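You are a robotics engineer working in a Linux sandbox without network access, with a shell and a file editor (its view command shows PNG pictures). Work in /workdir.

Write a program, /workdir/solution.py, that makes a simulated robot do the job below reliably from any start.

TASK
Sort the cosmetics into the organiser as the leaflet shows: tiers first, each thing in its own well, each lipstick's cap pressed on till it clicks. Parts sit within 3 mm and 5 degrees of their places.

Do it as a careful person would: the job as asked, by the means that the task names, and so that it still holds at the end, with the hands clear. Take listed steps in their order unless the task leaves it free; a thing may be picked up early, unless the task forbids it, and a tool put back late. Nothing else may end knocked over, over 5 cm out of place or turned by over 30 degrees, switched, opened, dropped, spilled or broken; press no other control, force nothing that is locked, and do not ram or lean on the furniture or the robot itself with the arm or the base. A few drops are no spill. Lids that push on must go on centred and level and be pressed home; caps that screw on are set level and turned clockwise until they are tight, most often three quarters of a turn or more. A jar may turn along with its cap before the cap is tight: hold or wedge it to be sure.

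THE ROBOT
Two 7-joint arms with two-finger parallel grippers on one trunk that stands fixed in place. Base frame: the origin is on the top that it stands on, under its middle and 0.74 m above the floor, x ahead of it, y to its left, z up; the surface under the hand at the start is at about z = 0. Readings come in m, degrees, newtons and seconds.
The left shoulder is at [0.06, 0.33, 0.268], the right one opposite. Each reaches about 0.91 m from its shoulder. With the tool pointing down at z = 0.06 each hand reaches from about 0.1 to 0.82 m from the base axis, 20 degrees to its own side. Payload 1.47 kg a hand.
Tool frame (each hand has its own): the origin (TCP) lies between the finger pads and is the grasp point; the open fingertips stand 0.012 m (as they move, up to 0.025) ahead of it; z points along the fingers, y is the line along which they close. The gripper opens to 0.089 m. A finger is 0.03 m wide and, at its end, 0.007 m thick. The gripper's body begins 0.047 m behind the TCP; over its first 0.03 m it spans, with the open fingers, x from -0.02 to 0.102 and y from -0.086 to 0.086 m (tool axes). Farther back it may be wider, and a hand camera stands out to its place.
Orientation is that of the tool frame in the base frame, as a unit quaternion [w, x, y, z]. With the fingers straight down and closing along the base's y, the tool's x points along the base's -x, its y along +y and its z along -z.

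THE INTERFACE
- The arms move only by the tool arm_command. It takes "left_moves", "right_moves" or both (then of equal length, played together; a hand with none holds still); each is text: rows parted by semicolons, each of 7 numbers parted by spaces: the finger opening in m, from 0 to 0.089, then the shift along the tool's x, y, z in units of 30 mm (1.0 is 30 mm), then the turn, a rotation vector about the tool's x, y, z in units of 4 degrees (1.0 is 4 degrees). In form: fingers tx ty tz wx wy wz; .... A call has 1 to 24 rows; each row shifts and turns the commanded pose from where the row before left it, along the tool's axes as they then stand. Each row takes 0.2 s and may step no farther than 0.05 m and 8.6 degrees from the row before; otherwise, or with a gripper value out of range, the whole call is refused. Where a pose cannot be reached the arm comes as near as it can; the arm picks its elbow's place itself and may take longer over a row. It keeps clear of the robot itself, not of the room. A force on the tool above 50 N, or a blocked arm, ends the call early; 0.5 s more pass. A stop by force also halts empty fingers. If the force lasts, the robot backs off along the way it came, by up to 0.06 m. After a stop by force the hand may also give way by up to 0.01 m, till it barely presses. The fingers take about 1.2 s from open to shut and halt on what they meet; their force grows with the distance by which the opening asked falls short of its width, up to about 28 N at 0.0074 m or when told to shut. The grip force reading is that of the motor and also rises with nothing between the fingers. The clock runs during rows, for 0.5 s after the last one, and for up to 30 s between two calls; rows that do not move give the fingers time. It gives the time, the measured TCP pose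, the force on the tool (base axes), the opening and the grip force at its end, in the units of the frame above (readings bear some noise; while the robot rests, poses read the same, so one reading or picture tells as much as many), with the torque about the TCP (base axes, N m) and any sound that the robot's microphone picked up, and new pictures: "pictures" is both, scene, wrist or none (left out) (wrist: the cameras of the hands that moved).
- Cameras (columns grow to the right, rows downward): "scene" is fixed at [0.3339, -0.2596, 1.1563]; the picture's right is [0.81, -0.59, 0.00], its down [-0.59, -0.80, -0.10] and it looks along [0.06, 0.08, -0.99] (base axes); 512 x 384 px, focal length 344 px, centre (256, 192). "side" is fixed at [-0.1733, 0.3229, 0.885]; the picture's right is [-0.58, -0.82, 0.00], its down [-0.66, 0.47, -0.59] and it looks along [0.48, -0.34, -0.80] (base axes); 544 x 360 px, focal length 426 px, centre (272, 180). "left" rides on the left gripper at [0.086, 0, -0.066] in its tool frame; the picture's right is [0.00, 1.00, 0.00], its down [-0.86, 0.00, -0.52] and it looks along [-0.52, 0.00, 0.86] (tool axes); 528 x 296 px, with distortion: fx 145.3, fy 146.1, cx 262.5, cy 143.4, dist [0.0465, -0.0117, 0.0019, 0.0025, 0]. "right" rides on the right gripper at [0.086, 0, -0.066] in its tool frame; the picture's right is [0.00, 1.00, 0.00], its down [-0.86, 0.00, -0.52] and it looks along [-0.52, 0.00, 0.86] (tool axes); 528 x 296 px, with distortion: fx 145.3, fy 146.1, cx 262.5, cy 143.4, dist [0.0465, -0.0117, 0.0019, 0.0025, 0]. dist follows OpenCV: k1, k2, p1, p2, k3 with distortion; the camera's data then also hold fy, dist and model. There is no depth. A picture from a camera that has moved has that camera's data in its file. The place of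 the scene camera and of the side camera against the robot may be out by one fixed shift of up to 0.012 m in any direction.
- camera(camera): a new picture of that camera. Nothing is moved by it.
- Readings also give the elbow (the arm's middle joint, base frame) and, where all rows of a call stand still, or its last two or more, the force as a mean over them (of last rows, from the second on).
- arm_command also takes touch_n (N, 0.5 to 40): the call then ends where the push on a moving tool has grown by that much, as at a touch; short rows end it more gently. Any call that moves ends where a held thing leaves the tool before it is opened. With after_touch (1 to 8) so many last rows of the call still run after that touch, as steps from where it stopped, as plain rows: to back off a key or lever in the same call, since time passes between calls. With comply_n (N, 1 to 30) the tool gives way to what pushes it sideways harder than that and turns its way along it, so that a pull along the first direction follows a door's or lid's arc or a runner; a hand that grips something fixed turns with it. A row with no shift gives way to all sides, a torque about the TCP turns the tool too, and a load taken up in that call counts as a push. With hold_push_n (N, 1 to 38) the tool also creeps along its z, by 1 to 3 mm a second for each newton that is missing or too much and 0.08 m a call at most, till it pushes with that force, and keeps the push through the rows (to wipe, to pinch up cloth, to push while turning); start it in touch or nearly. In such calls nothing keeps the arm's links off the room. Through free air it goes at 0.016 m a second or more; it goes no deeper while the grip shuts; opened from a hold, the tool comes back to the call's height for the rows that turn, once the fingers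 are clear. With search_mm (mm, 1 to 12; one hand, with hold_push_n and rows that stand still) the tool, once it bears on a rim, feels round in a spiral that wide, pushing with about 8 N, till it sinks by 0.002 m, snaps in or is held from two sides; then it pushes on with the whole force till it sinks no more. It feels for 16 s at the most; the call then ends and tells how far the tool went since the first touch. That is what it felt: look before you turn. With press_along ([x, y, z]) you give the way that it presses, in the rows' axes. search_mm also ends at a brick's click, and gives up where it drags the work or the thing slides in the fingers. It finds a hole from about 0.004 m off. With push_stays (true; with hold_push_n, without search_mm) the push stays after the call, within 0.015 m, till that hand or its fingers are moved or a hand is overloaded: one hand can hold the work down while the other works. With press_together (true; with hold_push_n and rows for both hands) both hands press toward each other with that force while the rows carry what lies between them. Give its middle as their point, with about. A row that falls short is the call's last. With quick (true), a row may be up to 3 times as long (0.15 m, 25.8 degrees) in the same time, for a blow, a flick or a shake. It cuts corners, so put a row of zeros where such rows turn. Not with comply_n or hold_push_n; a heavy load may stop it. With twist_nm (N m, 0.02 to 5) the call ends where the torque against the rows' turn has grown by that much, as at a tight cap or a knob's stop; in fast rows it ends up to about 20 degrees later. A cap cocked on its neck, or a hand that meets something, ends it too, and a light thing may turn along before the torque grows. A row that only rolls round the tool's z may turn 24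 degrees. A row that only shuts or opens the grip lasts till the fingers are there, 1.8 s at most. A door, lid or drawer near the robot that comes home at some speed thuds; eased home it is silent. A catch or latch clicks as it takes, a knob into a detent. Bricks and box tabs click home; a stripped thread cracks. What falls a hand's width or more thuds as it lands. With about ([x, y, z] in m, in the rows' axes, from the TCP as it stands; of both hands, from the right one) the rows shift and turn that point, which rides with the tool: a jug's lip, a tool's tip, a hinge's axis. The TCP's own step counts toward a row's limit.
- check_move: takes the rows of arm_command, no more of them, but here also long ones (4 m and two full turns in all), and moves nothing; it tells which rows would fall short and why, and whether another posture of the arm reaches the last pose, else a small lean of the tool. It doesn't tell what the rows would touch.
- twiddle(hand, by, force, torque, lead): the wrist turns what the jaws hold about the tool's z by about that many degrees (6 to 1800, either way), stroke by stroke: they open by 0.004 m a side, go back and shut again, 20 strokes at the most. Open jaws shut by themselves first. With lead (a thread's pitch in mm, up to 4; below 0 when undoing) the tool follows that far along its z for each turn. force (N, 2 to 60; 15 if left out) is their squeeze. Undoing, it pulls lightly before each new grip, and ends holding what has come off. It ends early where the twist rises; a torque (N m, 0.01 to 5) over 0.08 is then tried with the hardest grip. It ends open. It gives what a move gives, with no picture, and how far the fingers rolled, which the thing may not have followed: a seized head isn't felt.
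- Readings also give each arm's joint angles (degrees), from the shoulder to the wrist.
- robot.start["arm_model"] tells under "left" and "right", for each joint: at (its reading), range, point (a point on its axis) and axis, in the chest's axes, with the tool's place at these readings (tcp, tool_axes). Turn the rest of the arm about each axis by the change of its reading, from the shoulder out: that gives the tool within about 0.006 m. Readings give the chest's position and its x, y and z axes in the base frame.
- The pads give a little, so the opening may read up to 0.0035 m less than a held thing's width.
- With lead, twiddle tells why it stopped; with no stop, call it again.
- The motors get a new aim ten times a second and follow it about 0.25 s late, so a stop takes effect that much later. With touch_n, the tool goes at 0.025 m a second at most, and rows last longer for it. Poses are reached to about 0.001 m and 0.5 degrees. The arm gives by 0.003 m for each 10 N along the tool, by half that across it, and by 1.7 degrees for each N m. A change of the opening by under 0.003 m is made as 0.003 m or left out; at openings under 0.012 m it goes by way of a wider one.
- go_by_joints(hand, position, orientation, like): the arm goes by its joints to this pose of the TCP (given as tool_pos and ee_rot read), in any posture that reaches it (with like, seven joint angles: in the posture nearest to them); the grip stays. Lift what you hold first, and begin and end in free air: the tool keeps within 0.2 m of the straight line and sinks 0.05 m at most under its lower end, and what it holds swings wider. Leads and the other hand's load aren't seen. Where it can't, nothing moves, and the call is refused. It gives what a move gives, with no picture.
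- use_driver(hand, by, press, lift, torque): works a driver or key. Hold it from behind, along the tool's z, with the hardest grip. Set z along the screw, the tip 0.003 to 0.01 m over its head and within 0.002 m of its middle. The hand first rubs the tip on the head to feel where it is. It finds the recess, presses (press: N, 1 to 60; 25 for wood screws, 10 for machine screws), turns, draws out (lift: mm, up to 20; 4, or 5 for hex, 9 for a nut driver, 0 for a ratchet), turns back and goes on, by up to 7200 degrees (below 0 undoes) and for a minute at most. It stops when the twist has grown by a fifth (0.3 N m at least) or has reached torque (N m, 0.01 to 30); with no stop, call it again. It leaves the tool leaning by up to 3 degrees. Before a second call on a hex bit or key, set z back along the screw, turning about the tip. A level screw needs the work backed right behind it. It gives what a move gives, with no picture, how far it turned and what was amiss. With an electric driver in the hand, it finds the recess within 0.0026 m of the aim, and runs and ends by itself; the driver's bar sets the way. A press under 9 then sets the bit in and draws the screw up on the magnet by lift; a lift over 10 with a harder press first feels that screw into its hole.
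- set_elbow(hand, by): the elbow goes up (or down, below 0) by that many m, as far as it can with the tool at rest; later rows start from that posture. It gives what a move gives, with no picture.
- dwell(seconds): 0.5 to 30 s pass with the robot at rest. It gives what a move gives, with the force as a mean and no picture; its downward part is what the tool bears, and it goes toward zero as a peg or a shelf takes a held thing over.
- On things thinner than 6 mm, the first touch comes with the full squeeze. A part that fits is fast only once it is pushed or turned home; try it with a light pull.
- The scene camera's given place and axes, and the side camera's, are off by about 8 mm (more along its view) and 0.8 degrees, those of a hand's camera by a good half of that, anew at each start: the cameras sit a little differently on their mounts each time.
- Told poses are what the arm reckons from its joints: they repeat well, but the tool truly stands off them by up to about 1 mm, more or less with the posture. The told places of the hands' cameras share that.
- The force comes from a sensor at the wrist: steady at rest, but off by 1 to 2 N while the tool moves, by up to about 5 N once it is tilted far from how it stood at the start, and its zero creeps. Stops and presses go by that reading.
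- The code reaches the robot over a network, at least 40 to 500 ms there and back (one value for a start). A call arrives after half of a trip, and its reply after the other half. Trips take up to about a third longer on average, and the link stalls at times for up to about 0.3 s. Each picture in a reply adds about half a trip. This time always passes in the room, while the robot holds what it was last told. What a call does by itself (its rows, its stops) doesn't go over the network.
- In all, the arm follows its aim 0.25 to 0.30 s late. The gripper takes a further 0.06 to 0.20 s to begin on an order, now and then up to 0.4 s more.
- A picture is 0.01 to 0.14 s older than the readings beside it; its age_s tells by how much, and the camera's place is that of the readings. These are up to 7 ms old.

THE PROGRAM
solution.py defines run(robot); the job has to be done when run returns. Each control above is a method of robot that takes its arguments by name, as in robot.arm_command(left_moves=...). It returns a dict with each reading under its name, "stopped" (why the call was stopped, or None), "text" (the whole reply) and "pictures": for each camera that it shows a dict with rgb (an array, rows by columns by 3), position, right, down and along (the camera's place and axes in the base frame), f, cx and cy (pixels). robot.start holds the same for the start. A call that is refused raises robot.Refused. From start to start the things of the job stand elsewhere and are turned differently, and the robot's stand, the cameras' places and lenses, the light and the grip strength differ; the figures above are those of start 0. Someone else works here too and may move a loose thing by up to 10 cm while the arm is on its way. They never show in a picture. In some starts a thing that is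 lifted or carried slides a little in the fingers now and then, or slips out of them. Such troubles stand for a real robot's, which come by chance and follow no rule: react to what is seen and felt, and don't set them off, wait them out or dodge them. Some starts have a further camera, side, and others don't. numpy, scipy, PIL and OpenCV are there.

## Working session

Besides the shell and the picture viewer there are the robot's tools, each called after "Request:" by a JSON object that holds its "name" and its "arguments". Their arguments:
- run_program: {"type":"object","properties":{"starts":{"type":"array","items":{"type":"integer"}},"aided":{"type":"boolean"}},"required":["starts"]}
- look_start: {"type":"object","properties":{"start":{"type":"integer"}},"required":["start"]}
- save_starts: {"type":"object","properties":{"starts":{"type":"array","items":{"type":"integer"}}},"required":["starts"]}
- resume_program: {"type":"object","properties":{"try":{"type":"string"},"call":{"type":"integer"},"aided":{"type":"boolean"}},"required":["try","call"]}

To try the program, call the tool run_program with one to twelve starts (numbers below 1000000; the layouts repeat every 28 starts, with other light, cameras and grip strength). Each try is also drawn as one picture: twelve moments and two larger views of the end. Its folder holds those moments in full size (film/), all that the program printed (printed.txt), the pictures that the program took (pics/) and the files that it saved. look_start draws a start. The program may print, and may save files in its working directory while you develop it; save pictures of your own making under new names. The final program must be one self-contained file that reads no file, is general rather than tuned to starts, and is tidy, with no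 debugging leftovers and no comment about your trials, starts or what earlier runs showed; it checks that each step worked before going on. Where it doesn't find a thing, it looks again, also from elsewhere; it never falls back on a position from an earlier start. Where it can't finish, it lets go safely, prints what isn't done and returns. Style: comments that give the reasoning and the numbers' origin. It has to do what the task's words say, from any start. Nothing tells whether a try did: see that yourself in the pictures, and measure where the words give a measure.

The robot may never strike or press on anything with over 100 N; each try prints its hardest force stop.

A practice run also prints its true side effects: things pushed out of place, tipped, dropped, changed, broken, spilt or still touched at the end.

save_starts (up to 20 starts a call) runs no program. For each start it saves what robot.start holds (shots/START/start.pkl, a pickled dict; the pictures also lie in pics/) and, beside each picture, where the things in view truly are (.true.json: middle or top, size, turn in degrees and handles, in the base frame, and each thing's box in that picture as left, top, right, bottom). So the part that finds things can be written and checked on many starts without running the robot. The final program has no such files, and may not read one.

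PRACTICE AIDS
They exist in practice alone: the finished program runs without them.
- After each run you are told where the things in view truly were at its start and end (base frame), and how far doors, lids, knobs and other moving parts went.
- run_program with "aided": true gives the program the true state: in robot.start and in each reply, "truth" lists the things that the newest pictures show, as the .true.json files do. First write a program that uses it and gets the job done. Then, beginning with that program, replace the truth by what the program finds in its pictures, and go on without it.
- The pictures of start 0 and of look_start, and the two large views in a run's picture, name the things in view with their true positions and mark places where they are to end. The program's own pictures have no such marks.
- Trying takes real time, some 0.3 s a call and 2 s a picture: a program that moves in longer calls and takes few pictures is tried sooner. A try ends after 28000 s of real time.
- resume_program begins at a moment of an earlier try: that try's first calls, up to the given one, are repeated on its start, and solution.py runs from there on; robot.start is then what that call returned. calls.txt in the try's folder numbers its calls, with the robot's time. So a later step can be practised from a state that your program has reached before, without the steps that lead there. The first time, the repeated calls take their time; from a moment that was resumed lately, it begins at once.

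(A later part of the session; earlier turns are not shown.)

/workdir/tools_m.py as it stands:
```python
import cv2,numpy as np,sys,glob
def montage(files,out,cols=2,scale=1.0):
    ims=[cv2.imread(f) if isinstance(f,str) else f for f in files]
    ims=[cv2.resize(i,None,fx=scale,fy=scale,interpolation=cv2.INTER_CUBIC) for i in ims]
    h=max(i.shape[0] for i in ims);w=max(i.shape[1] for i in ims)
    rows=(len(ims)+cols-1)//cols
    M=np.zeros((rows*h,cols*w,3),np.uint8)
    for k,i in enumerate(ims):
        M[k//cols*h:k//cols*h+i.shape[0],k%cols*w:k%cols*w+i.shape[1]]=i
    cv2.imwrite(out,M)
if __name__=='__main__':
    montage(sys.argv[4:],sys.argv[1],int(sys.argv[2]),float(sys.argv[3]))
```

View /workdir/tmp/a.png

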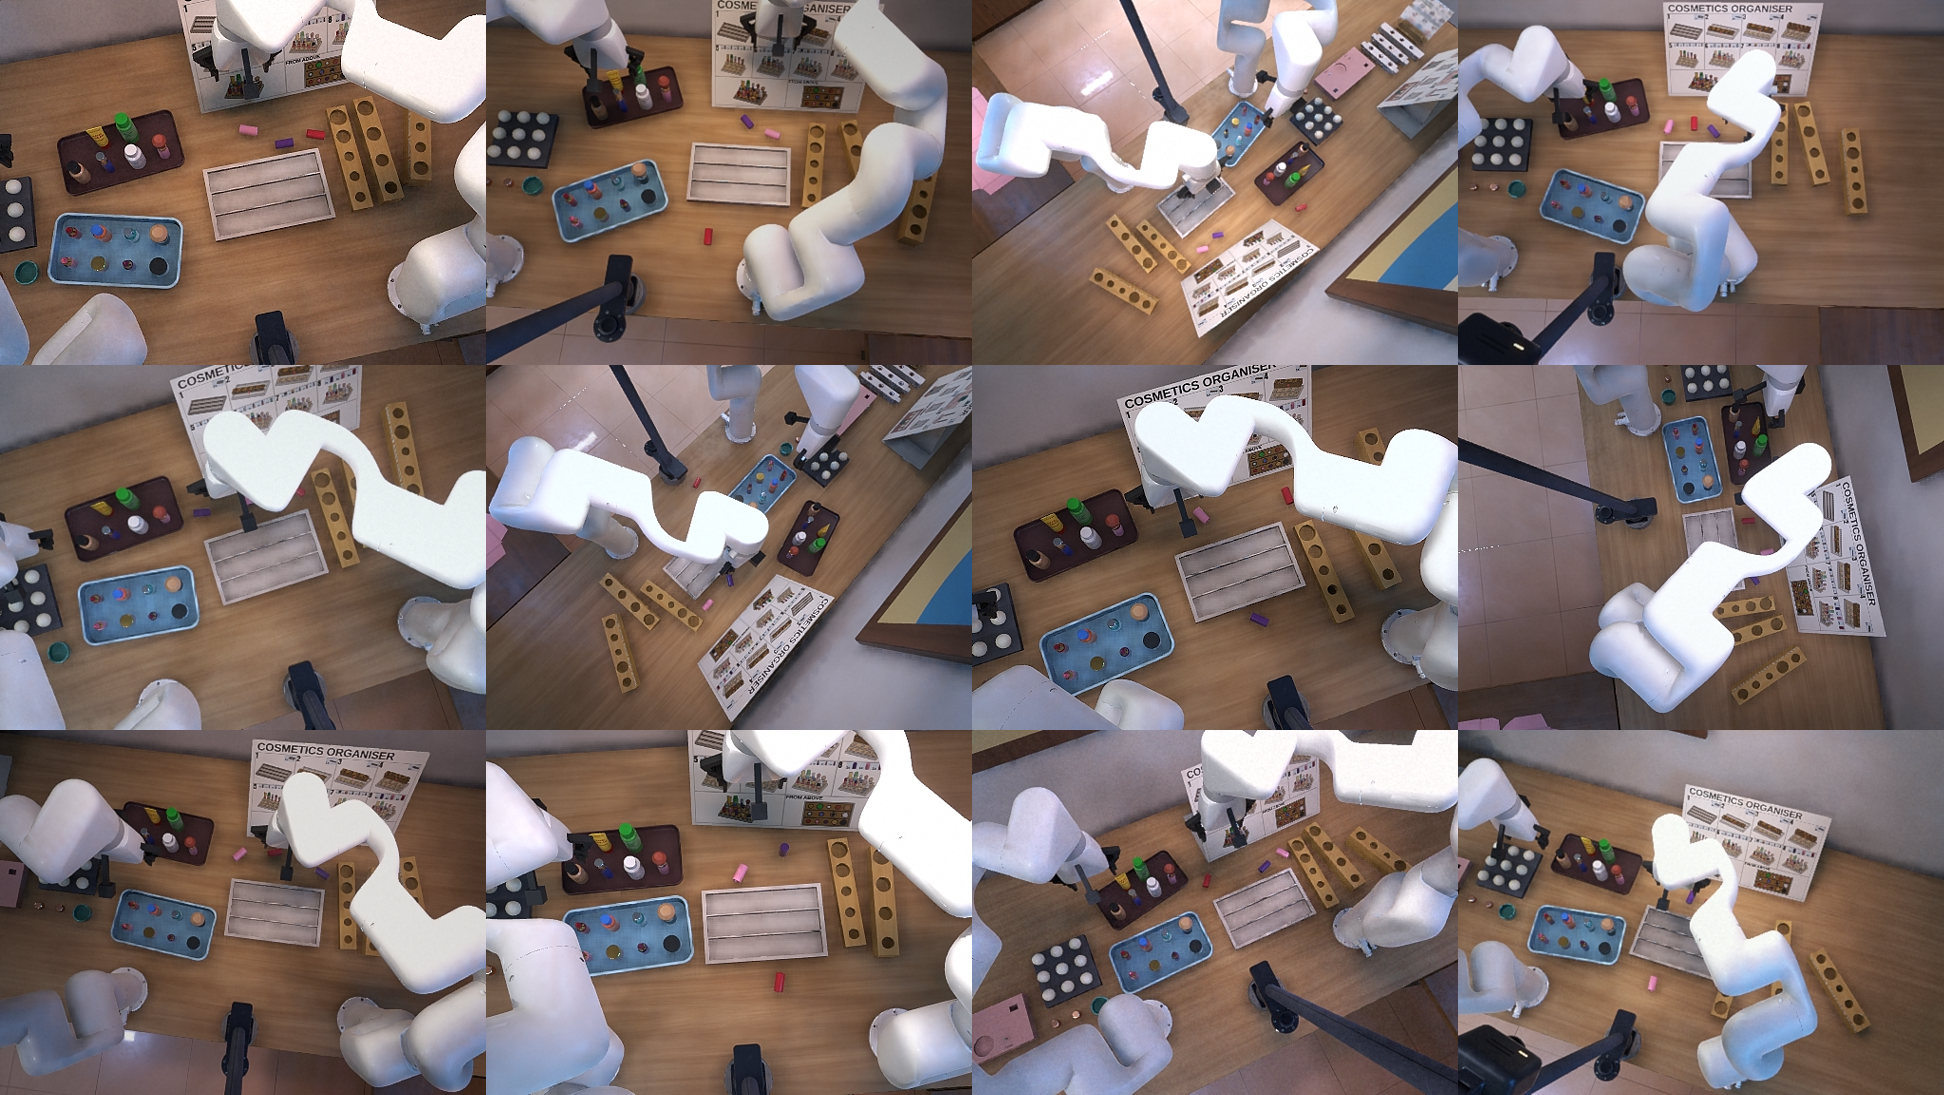

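View /workdir/tmp/b.png

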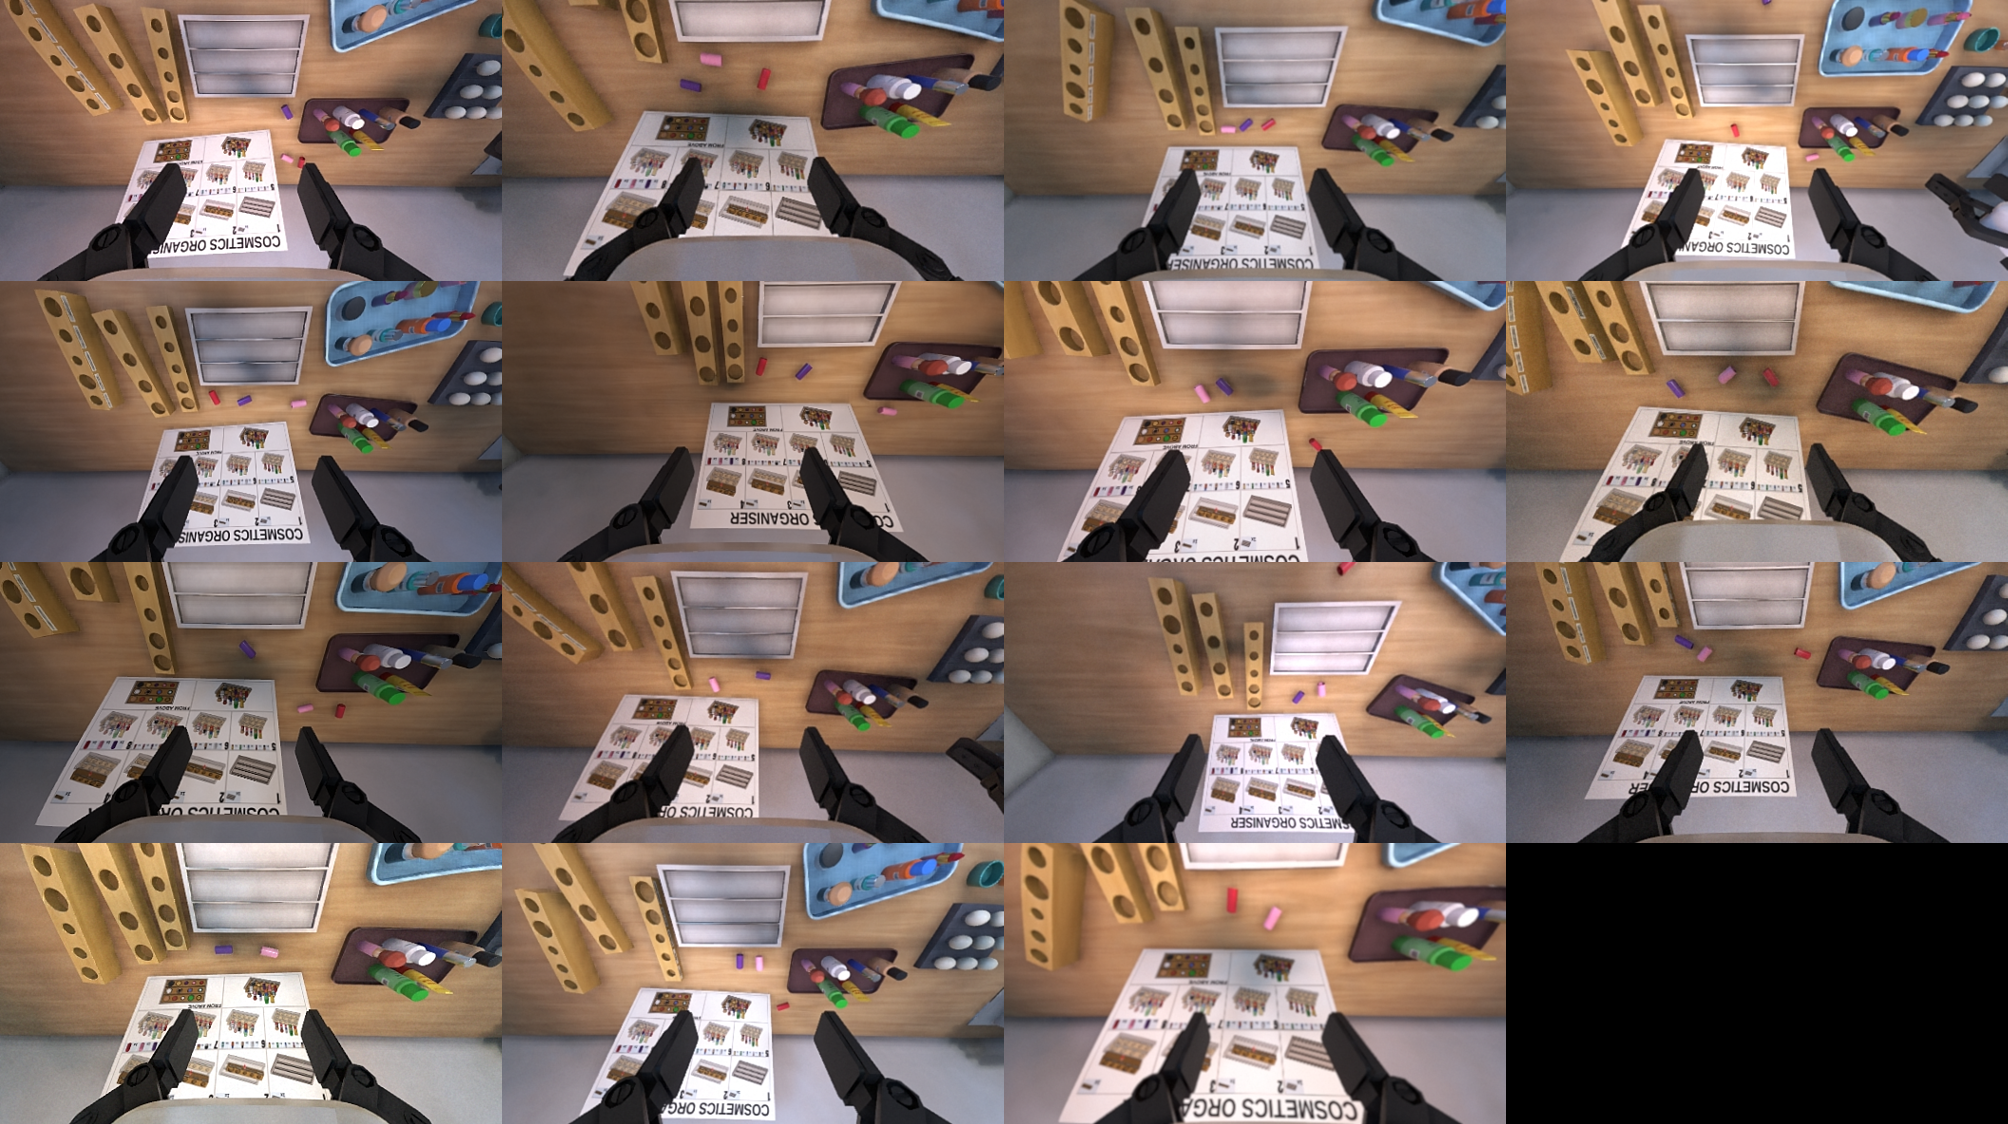

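```bash
cd /workdir; cat > solution.py <<'E'
import numpy as np, json, pickle
from scipy.spatial.transform import Rotation as Rot
def quat(q): return Rot.from_quat([q[1],q[2],q[3],q[0]]).as_matrix()
DOWN=np.diag([-1.,1,-1])
def Rz(a): return Rot.from_euler('z',a,degrees=True).as_matrix()
def Ry(a): return Rot.from_euler('y',a,degrees=True).as_matrix()
class B:
    def __init__(s,robot):
        s.r=robot; s.last=robot.start; s.g={'left':0.089,'right':0.089}
    def pose(s,h): return np.array(s.last[h+'_tool_pos']),quat(s.last[h+'_ee_rot'])
    def move(s,h,p,R,pic=None,**kw):
        p0,R0=s.pose(h); p=np.array(p,float)
        rv=Rot.from_matrix(R0.T@R).as_rotvec()
        n=int(max(1,np.ceil(np.linalg.norm(p-p0)/0.04),np.ceil(np.degrees(np.linalg.norm(rv))/8)))
        rows=[];Rc=R0
        for i in range(n):
            d=Rc.T@((p-p0)/n)/0.03; w=np.degrees(rv/n)/4
            rows.append('%.4f '%s.g[h]+' '.join('%.5f'%v for v in [*d,*w]))
            Rc=Rc@Rot.from_rotvec(rv/n).as_matrix()
        rows+=['%.4f 0 0 0 0 0 0'%s.g[h]]
        while rows:
            a={h+'_moves':';'.join(rows[:24])}; rows=rows[24:]
            if pic and not rows: a['pictures']=pic
            s.last=s.r.arm_command(**a,**kw)
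        q,Rq=s.pose(h)
        print(h,p.round(3),'err',((q-p)*1000).round(1),np.degrees(Rot.from_matrix(R.T@Rq).as_rotvec()).round(2),s.last['stopped'],s.last['clock'],s.last[h+'_joint angles'])
        return s.last
def run(robot):
    print(json.dumps(robot.start.get('truth')))
    b=B(robot)
    r=b.move('right',[0.42,-0.2,0.25],DOWN,'both')
    print(r['text']); print([k for k in r])
    print(json.dumps(r.get('truth')))
    for y in (-0.27,-0.16,-0.05):
        b.move('right',[0.53,y,0.2],Ry(-25)@DOWN,'wrist')
    for y in (-0.05,-0.16,-0.27):
        b.move('right',[0.54,y,0.09],Ry(-25)@DOWN,'wrist')
    b.move('right',[0.42,-0.2,0.25],DOWN)
    print(robot.check_move(right_moves='0.089 -30 0 0 0 0 0')['text'])
    print(robot.check_move(right_moves='0.089 0 0 0 0 0 45'))
E
```

```text
(no output)
```

Request:
{"name": "run_program", "arguments": {"starts": [0], "aided": true}}

```text
start 0: the program ran to its end; ended at 12 s after 10 calls; force stops 0; side effects: none; picture: runs/003_start0/film.png
truly, at the start (base frame, m): low tier middle [0.333, -0.354, 0.013], turned 3.0 degrees; lipstick middle [0.255, 0.254, 0.038], turned -75.0 degrees; lipstick middle [0.193, 0.238, 0.038], turned -75.0 degrees; lipstick middle [0.225, 0.114, 0.038], turned -75.0 degrees; glitter pot middle [0.209, 0.176, 0.022], turned -75.0 degrees; hair wax pot middle [0.241, 0.052, 0.023], turned -75.0 degrees; middle tier middle [0.351, -0.451, 0.02], turned -12.0 degrees; cologne bottle middle [0.287, 0.13, 0.039], turned -75.0 degrees; primer bottle middle [0.271, 0.192, 0.045], turned -75.0 degrees; foundation bottle middle [0.5, 0.239, 0.047], turned -87.0 degrees; cleansing milk bottle middle [0.507, 0.111, 0.046], turned -87.0 degrees; high tier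 middle [0.425, -0.587, 0.028], turned 163.0 degrees; hand cream tube middle [0.568, 0.179, 0.053], turned -87.0 degrees; aloe gel bottle middle [0.571, 0.115, 0.06], turned -87.0 degrees; mascara middle [0.504, 0.175, 0.052], turned -87.0 degrees; blusher brush middle [0.51, 0.047, 0.055], turned -87.0 degrees
truly, at the end (base frame, m): low tier middle [0.333, -0.354, 0.013], turned 3.0 degrees; lipstick middle [0.255, 0.254, 0.038], turned -75.0 degrees; lipstick middle [0.193, 0.238, 0.038], turned -75.0 degrees; lipstick middle [0.225, 0.114, 0.038], turned -75.0 degrees; glitter pot middle [0.209, 0.176, 0.022], turned -75.0 degrees; hair wax pot middle [0.241, 0.052, 0.023], turned -75.0 degrees; middle tier middle [0.351, -0.451, 0.02], turned -12.0 degrees; cologne bottle middle [0.287, 0.13, 0.039], turned -75.0 degrees; primer bottle middle [0.271, 0.192, 0.045], turned -75.0 degrees; foundation bottle middle [0.5, 0.239, 0.047], turned -87.0 degrees; cleansing milk bottle middle [0.507, 0.111, 0.046], turned -87.0 degrees; high tier middle [0.425, -0.587, 0.028], turned 163.0 degrees; hand cream tube middle [0.568, 0.179, 0.053], turned -87.0 degrees; aloe gel bottle middle [0.571, 0.115, 0.06], turned -87.0 degrees; mascara middle [0.504, 0.175, 0.052], turned -87.0 degrees; blusher brush middle [0.51, 0.047, 0.055], turned -87.0 degrees
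m is stretched; short by 0.59 m and 0.0 degrees; no clear posture reaches the last pose from here)
{'stopped': None, 'text': 'every row is in reach', 'every row is in reach': '', 'truth': [{'name': 'low tier', 'centre': [0.333, -0.354, 0.013], 'size': [0.25, 0.046, 0.025], 'yaw': 3.0, 'tilt': 0, 'foot_top_z': [0.0, 0.025]}, {'name': 'lipstick', 'centre': [0.255, 0.254, 0.038], 'size': [0.021, 0.021, 0.07], 'yaw': -75.0, 'tilt': 0, 'foot_top_z': [0.003, 0.073]}, {'name': 'lipstick', 'centre': [0.193, 0.238, 0.038], 'size': [0.021, 0.021, 0.07], 'yaw': -75.0, 'tilt': 0, 'foot_top_z': [0.003, 0.073]}, {'name': 'lipstick', 'centre': [0.225, 0.114, 0.038], 'size': [0.021, 0.021, 0.07], 'yaw': -75.0, 'tilt': 0, 'foot_top_z': [0.003, 0.073]}, {'name': 'glitter pot', 'centre': [0.209, 0.176, 0.022], 'size': [0.031, 0.031, 0.037], 'yaw': -75.0, 'tilt': 0, 'foot_top_z': [0.003, 0.04]}, {'name': 'hair wax pot', 'centre': [0.241, 0.052, 0.023], 'size': [0.037, 0.037, 0.04], 'yaw': -75.0, 'tilt': 0, 'foot_top_z': [0.003, 0.043]}, {'name': 'middle tier', 'centre': [0.351, -0.451, 0.02], 'size': [0.25, 0.046, 0.04], 'yaw': -12.0, 'tilt': 0, 'foot_top_z': [0.0, 0.04]}, {'name': 'cologne bottle', 'centre': [0.287, 0.13, 0.039], 'size': [0.025, 0.025, 0.072], 'yaw': -75.0, 'tilt': 0, 'foot_top_z': [0.003, 0.075]}, {'name': 'primer bottle', 'centre': [0.271, 0.192, 0.045], 'size': [0.028, 0.028, 0.084], 'yaw': -75.0, 'tilt': 0, 'foot_top_z': [0.003, 0.087]}, {'name': 'foundation bottle', 'centre': [0.5, 0.239, 0.047], 'size': [0.032, 0.032, 0.086], 'yaw': -87.0, 'tilt': 0, 'foot_top_z': [0.004, 0.09]}, {'name': 'cleansing milk bottle', 'centre': [0.507, 0.111, 0.046], 'size': [0.036, 0.036, 0.084], 'yaw': -87.0, 'tilt': 0, 'foot_top_z': [0.004, 0.088]}, {'name': 'high tier', 'centre': [0.425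, -0.587, 0.028], 'size': [0.25, 0.046, 0.055], 'yaw': 163.0, 'tilt': 0, 'foot_top_z': [0.0, 0.055]}, {'name': 'hand cream tube', 'centre': [0.568, 0.179, 0.053], 'size': [0.034, 0.026, 0.098], 'yaw': -87.0, 'tilt': 0, 'foot_top_z': [0.004, 0.102]}, {'name': 'aloe gel bottle', 'centre': [0.571, 0.115, 0.06], 'size': [0.035, 0.035, 0.112], 'yaw': -87.0, 'tilt': 0, 'foot_top_z': [0.004, 0.116]}, {'name': 'mascara', 'centre': [0.504, 0.175, 0.052], 'size': [0.019, 0.019, 0.096], 'yaw': -87.0, 'tilt': 0, 'foot_top_z': [0.004, 0.1]}, {'name': 'blusher brush', 'centre': [0.51, 0.047, 0.055], 'size': [0.031, 0.031, 0.102], 'yaw': -87.0, 'tilt': 0, 'foot_top_z': [0.004, 0.106]}], 'pictures': {}}
```

```bash
cd /workdir/runs/003_start0; ls . pics film; cut -c1-400 printed.txt; cat calls.txt | cut -c1-200; python3 ../../tools_m.py ../../tmp/a.png 2 1.9 $(ls pics/*right.png | tail -6)
```

```text
.:
calls.txt
film
film.png
pics
printed.txt
solution.py

film:
00_0s.png
01_0s.png
02_1s.png
03_1s.png
04_1s.png
05_7s.png
06_7s.png
07_12s.png
08_12s.png
09_12s.png
10_12s.png
11_12s.png

pics:
000_left.json
000_left.png
000_right.json
000_right.png
000_scene.json
000_scene.png
000_side.json
000_side.png
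001_right.json
001_right.png
001_scene.json
001_scene.png
002_right.json
002_right.png
003_right.json
003_right.png
004_right.json
004_right.png
005_right.json
005_right.png
007_right.json
007_right.png
008_right.json
008_right.png
[{"name": "low tier", "centre": [0.333, -0.354, 0.013], "size": [0.25, 0.046, 0.025], "yaw": 3.0, "tilt": 0, "foot_top_z": [0.0, 0.025]}, {"name": "lipstick", "centre": [0.255, 0.254, 0.038], "size": [0.021, 0.021, 0.07], "yaw": -75.0, "tilt": 0, "foot_top_z": [0.003, 0.073]}, {"name": "lipstick", "centre": [0.193, 0.238, 0.038], "size": [0.021, 0.021, 0.07], "yaw": -75.0, "tilt": 0, "foot_top_z":
right [ 0.42 -0.2   0.25] err [ 0.1 -0.4  0. ] [0.   0.11 0.  ] None 1.4 [59.3, -21.7, -35.0, 130.8, -13.2, 67.9, -148.7]
clock: 1.4
left_tool_pos: [0.3641, 0.1436, 0.3431]
left_ee_rot: [0.0, 0.0, 1.0, 0.0]
left_ft_force: [-0.1, 0.1, -0.1]
left_ft_torque: [-0.02, -0.01, 0.0]
left_gripper_width: 0.0888
left_grasp_force: 0.2
left_joint angles: [61.4, -26.2, -23.2, 120.8, -10.0, 83.6, -138.5]
left_elbow: [0.0371, 0.415, 0.5519]
right_tool_pos: [0.4201, -0.2004, 0.25]
right_ee_rot: [-0.001, 0.0, 1.0, 0.0]
right_ft_force: [0.1, 0.0, -0.2]
right_ft_torque: [0.0, 0.01, -0.01]
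right_gripper_width: 0.0888
right_grasp_force: 0.0
right_joint angles: [59.3, -21.7, -35.0, 130.8, -13.2, 67.9, -148.7]
right_elbow: [0.0511, -0.404, 0.556]
right joints allow a turn about the tool's z of: [340.0, -70.0]
chest position: [0.0001, -0.0, 0.268]
chest axes: [[1.0, 0.0, 0.0], [0.0, 1.0, 0.0], [0.0, 0.0, 1.0]]
['stopped', 'text', 'clock', 'left_tool_pos', 'left_ee_rot', 'left_ft_force', 'left_ft_torque', 'left_gripper_width', 'left_grasp_force', 'left_joint angles', 'left_elbow', 'right_tool_pos', 'right_ee_rot', 'right_ft_force', 'right_ft_torque', 'right_gripper_width', 'right_grasp_force', 'right_joint angles', 'right_elbow', "right joints allow a turn about the tool's z of", 'chest position', 'chest
[{"name": "low tier", "centre": [0.333, -0.354, 0.013], "size": [0.25, 0.046, 0.025], "yaw": 3.0, "tilt": 0, "foot_top_z": [0.0, 0.025]}, {"name": "lipstick", "centre": [0.255, 0.254, 0.038], "size": [0.021, 0.021, 0.07], "yaw": -75.0, "tilt": 0, "foot_top_z": [0.003, 0.073]}, {"name": "lipstick", "centre": [0.193, 0.238, 0.038], "size": [0.021, 0.021, 0.07], "yaw": -75.0, "tilt": 0, "foot_top_z":
right [ 0.53 -0.27  0.2 ] err [-0.4  0.3 -0.4] [ 0.   -0.07  0.  ] None 3.1 [50.6, -14.6, -43.3, 142.1, -29.4, 26.1, -149.9]
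right [ 0.53 -0.16  0.2 ] err [0.6 0.1 0.9] [ 0.09 -0.18 -0.14] None 4.5 [55.7, -6.2, -33.8, 135.7, -26.9, 28.3, -137.3]
right [ 0.53 -0.05  0.2 ] err [-0.3  0.   0. ] [ 0.02 -0.07  0.11] None 5.9 [60.1, 4.8, -26.4, 124.3, -22.2, 32.3, -128.9]
right [ 0.54 -0.05  0.09] err [-0.5 -0.6 -0.1] [ 0.02 -0.07  0.11] None 7.3 [59.7, 20.0, -28.3, 127.4, -18.5, 14.6, -128.1]
right [ 0.54 -0.16  0.09] err [ 0.4 -0.3  0.3] [-0.31  0.18  0.19] None 8.8 [47.5, 12.0, -28.3, 139.0, -20.5, 7.5, -139.3]
right [ 0.54 -0.27  0.09] err [0.2 0.1 0.4] [ 0.29  0.04 -0.3 ] None 10.2 [27.5, 7.3, -21.2, 145.8, -12.7, 2.8, -160.7]
right [ 0.42 -0.2   0.25] err [ 0.1 -0.1  0.3] [-0.34  0.    0.11] None 12.3 [40.3, -18.6, -18.5, 131.2, -6.1, 66.6, -154.8]
right hand would fall short: row 1 (row 1: the arm is stretched; short by 0.59 m and 0.0 degrees; no clear posture reaches the last pose from here)
{'stopped': None, 'text': 'every row is in reach', 'every row is in reach': '', 'truth': [{'name': 'low tier', 'centre': [0.333, -0.354, 0.013], 'size': [0.25, 0.046, 0.025], 'yaw': 3.0, 'tilt': 0, 'foot_top_z': [0.0, 0.025]}, {'name': 'lipstick', 'centre': [0.255, 0.254, 0.038], 'size': [0.021, 0.021, 0.07], 'yaw': -75.0, 'tilt': 0, 'foot_top_z': [0.003, 0.073]}, {'name': 'lipstick', 'centre': [0
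1 1.4 s arm_command
2 3.1 s arm_command
3 4.5 s arm_command
4 5.9 s arm_command
5 7.3 s arm_command
6 8.8 s arm_command
7 10.2 s arm_command
8 12.3 s arm_command
9 12.4 s check_move
10 12.4 s check_move
```

View /workdir/tmp/a.png

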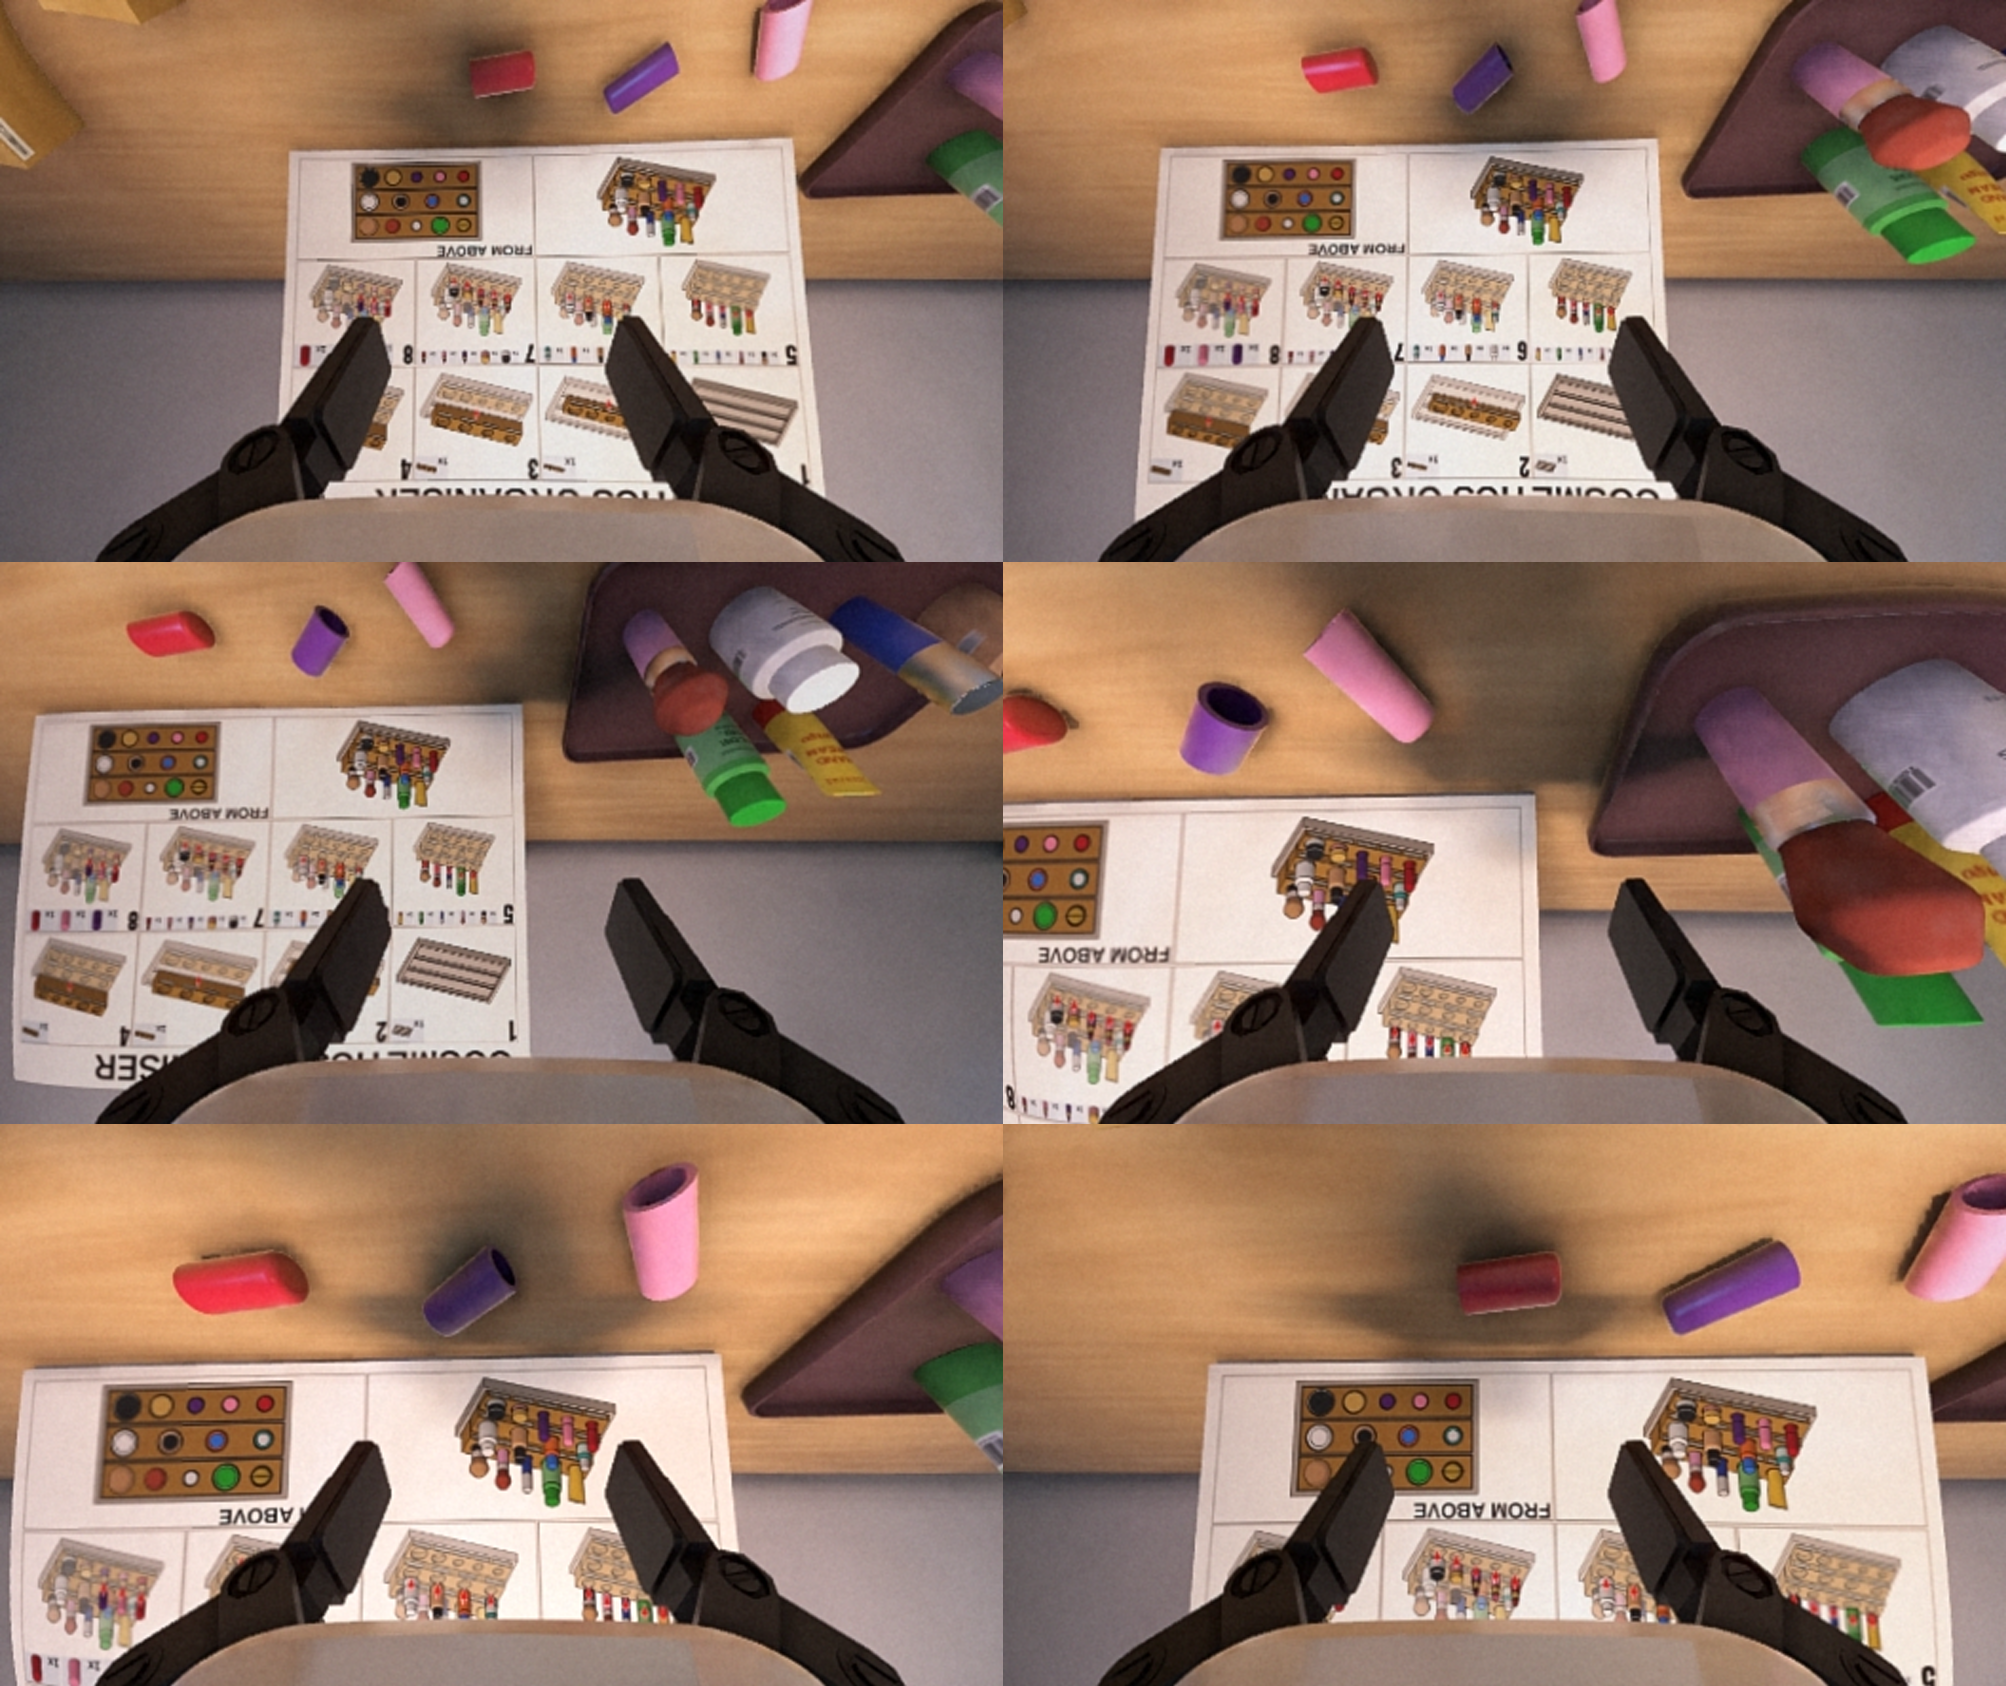

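View /workdir/runs/003_start0/film.png

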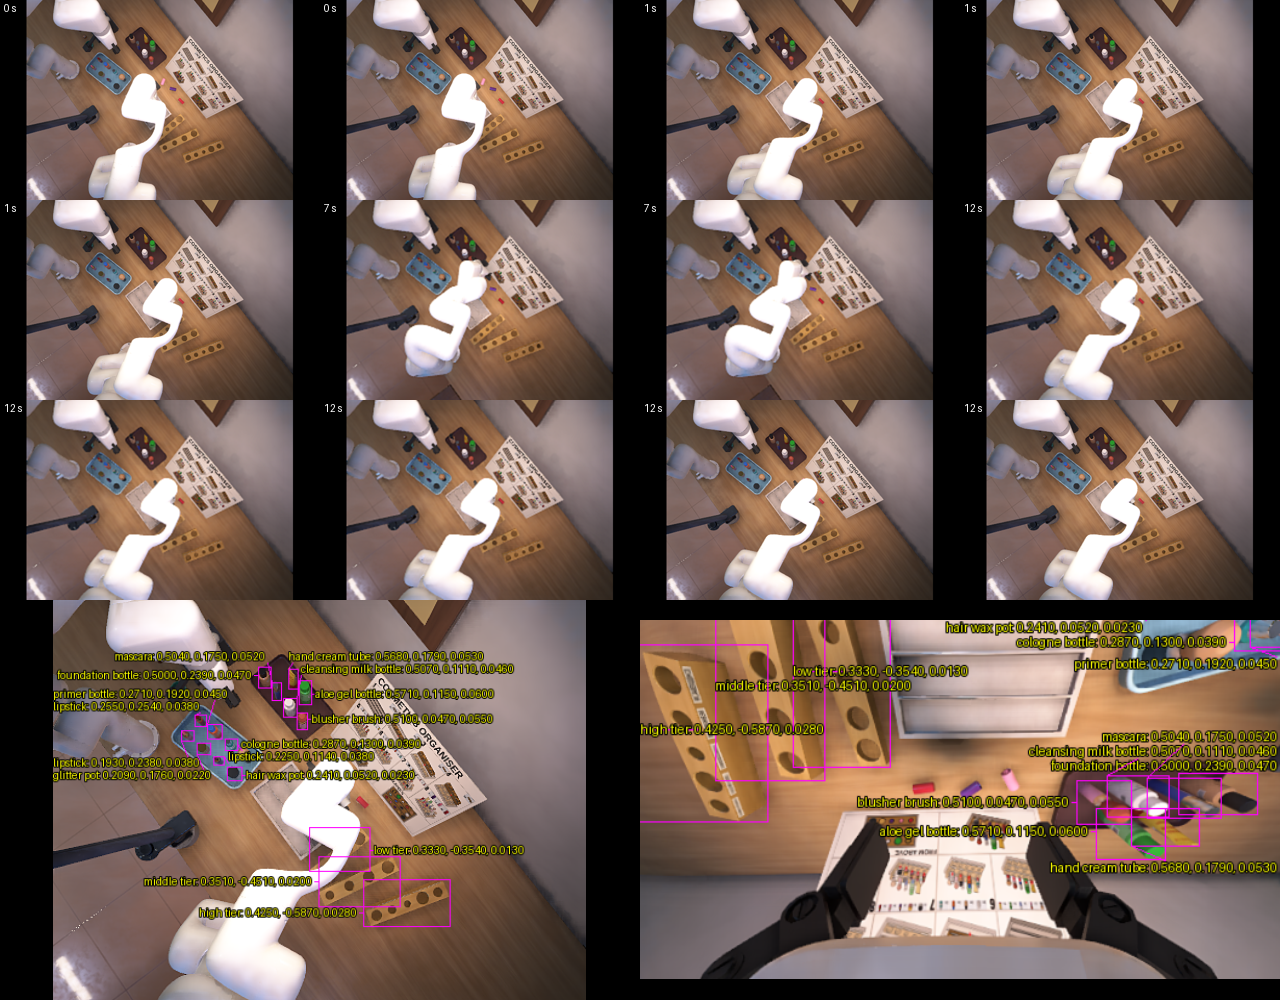

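```bash
cd /workdir; mkdir -p dev; cat > dev/geo.py <<'E'
import numpy as np, cv2, json, glob, pickle
from scipy.spatial.transform import Rotation as Rot
def load(path):
    d=json.load(open(path.replace('.png','.json'))); d['rgb']=cv2.imread(path)[:,:,::-1].copy(); return d
def KD(d): return np.array([[d['f'],0,d['cx']],[0,d.get('fy',d['f']),d['cy']],[0,0,1]]),np.array(d.get('dist',[0]*5),float)
def ray(d,uv):
    K,D=KD(d); n=cv2.undistortPointsIter(np.array(uv,float).reshape(-1,1,2),K,D,None,None,(3,50,1e-9)).reshape(-1,2)
    R=np.array([d['right'],d['down'],d['along']]).T
    v=np.c_[n,np.ones(len(n))]@R.T
    return v/np.linalg.norm(v,axis=1)[:,None]
def tri(obs):
    A=np.zeros((3,3));b=np.zeros(3)
    for d,uv in obs:
        v=ray(d,uv)[0];M=np.eye(3)-np.outer(v,v);A+=M;b+=M@np.array(d['position'])
    return np.linalg.solve(A,b)
E
cd dev; python3 - <<'E'
from geo import *
P='../runs/003_start0/pics/'
a,b,c,d,e,f=[load(P+n+'_right.png') for n in('002','003','004','005','007','008')]
s=1/1.9
print(tri([(a,(290*s,151*s)),(c,(36*s,(708-562)*s)),(e,(25*s,(1369-1124)*s))]))
print(tri([(a,(794*s,139*s)),(c,(522*s,(704-562)*s)),(e,(720*s,(1354-1124)*s))]))
print(tri([(a,(795*s,355*s)),(c,(509*s,(913-562)*s))]))
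print(tri([(a,(408*s,355*s)),(c,(141*s,(921-562)*s))]))
print(tri([(a,(407*s,470*s)),(c,(125*s,(1031-562)*s))]))
E
```

```text
[ 5.66746343e-01 -4.49646752e-01 -5.26676604e-04]
[ 0.55722329 -0.03004048  0.00185751]
[ 0.64211066 -0.04153682  0.15183591]
[ 0.65969225 -0.3469308   0.14952054]
[ 0.69261334 -0.34132266  0.22617096]
```

```bash
cd /workdir; python3 - <<'E'
s=open('solution.py').read()
head=s[:s.index('def run(robot)')]
head=head.replace("        q,Rq=s.pose(h)\n","        if pic: LOG.append((h,TAG[0],{k:v for k,v in s.last.items() if k!='text'}))\n        q,Rq=s.pose(h)\n").replace("class B:","LOG=[];TAG=['']\nclass B:")
open('dev/head0.py','w').write(head)
open('solution.py','w').write(head+'''
def Rx(a): return Rot.from_euler('x',a,degrees=True).as_matrix()
def run(robot):
    b=B(robot)
    b.move('left',[0.3,0.4,0.3],DOWN)
    b.move('right',[0.42,-0.24,0.25],Rz(-90)@DOWN)
    b.move('right',[0.42,-0.24,0.25],Rz(-180)@DOWN)
    R=Ry(-60)@Rz(180)@DOWN
    TAG[0]='leaf'
    for s,ys in ((0.18,(-0.09,-0.19,-0.29,-0.39)),(0.10,(-0.39,-0.29,-0.19,-0.09)),(0.035,(-0.14,-0.34))):
        for y in ys:
            b.move('right',np.array([0.562-0.023*(y+0.24),y,0])+s*np.array([.5,0,.866])+0.035*np.array([-.866,0,.5]),R,'wrist')
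    b.move('right',[0.45,-0.3,0.25],Rz(-179)@DOWN)
    TAG[0]='cal'
    # camera circles over the base and tiers
    for c,yaws,z in (((0.36,-0.18),(-179,-135,-90,-45,0,45),0.10),((0.35,-0.40),(45,0,-45,-90,-135,-179),0.12),((0.42,-0.58),(-179,-135,-90,-45,0,45),0.13)):
        for a in yaws:
            R=Rz(a)@DOWN
            b.move('right',np.array([c[0],c[1],z+0.04*(a%2)])-0.03*R[:,0],R,'wrist')
    TAG[0]='lab'
    b.move('right',[0.42,-0.58,0.14],Rz(-90)@DOWN)
    b.move('right',[0.42,-0.58,0.09],Rz(-107)@Ry(-20)@DOWN,'wrist')
    b.move('right',[0.42,-0.45,0.14],Rz(0)@DOWN)
    b.move('right',[0.35,-0.43,0.08],Rz(78)@Ry(-10)@DOWN,'wrist')
    b.move('right',[0.35,-0.33,0.06],Rz(78)@Ry(-10)@DOWN,'wrist')
    TAG[0]='base'
    b.move('right',[0.38,-0.18,0.06],DOWN,'wrist')
    b.move('right',[0.35,-0.18,0.04],Ry(-20)@DOWN,'wrist')
    b.move('right',[0.36,-0.10,0.05],Rz(-90)@Ry(-20)@DOWN,'wrist')
    TAG[0]='caps'
    for y,a in ((-0.24,-90),(-0.17,-90),(-0.17,0),(-0.25,60)):
        b.move('right',[0.50,y,0.05],Rz(a)@DOWN,'wrist')
    b.move('right',[0.35,-0.45,0.3],DOWN,'both')
    TAG[0]='things'
    for c,z,yaws in (((0.245,0.15),0.13,(0,-45,-90,45,90,135,179)),((0.52,0.14),0.15,(179,135,90,45,0,-45,-90))):
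        for a in yaws:
            R=Rz(a)@DOWN
            b.move('left',np.array([c[0],c[1],z+0.04*(a%2)])-0.0*R[:,0],R,'wrist')
    b.move('left',[0.5,0.14,0.16],DOWN)
    for y in (0.05,0.11,0.17,0.23):
        b.move('left',[0.52,y,0.135],Ry(-5)@DOWN,'wrist')
    for x,y in ((0.30,0.06),(0.28,0.13),(0.27,0.19),(0.24,0.25),(0.21,0.2),(0.23,0.09)):
        b.move('left',[x,y,0.115],Rz(15)@DOWN,'wrist')
    TAG[0]='fing'
    b.move('left',[0.3,0.1,0.3],DOWN)
    b.move('right',[0.38,-0.18,0.06],DOWN)
    for g in (0.07,0.05,0.03,0.015,0.0):
        b.g['right']=g
        b.move('right',[0.38,-0.18,0.06],DOWN)
        b.move('right',[0.38,-0.18,0.06],DOWN,'wrist')
    pickle.dump(LOG,open('log.pkl','wb'))
''')
E
```

```text
(no output)
```

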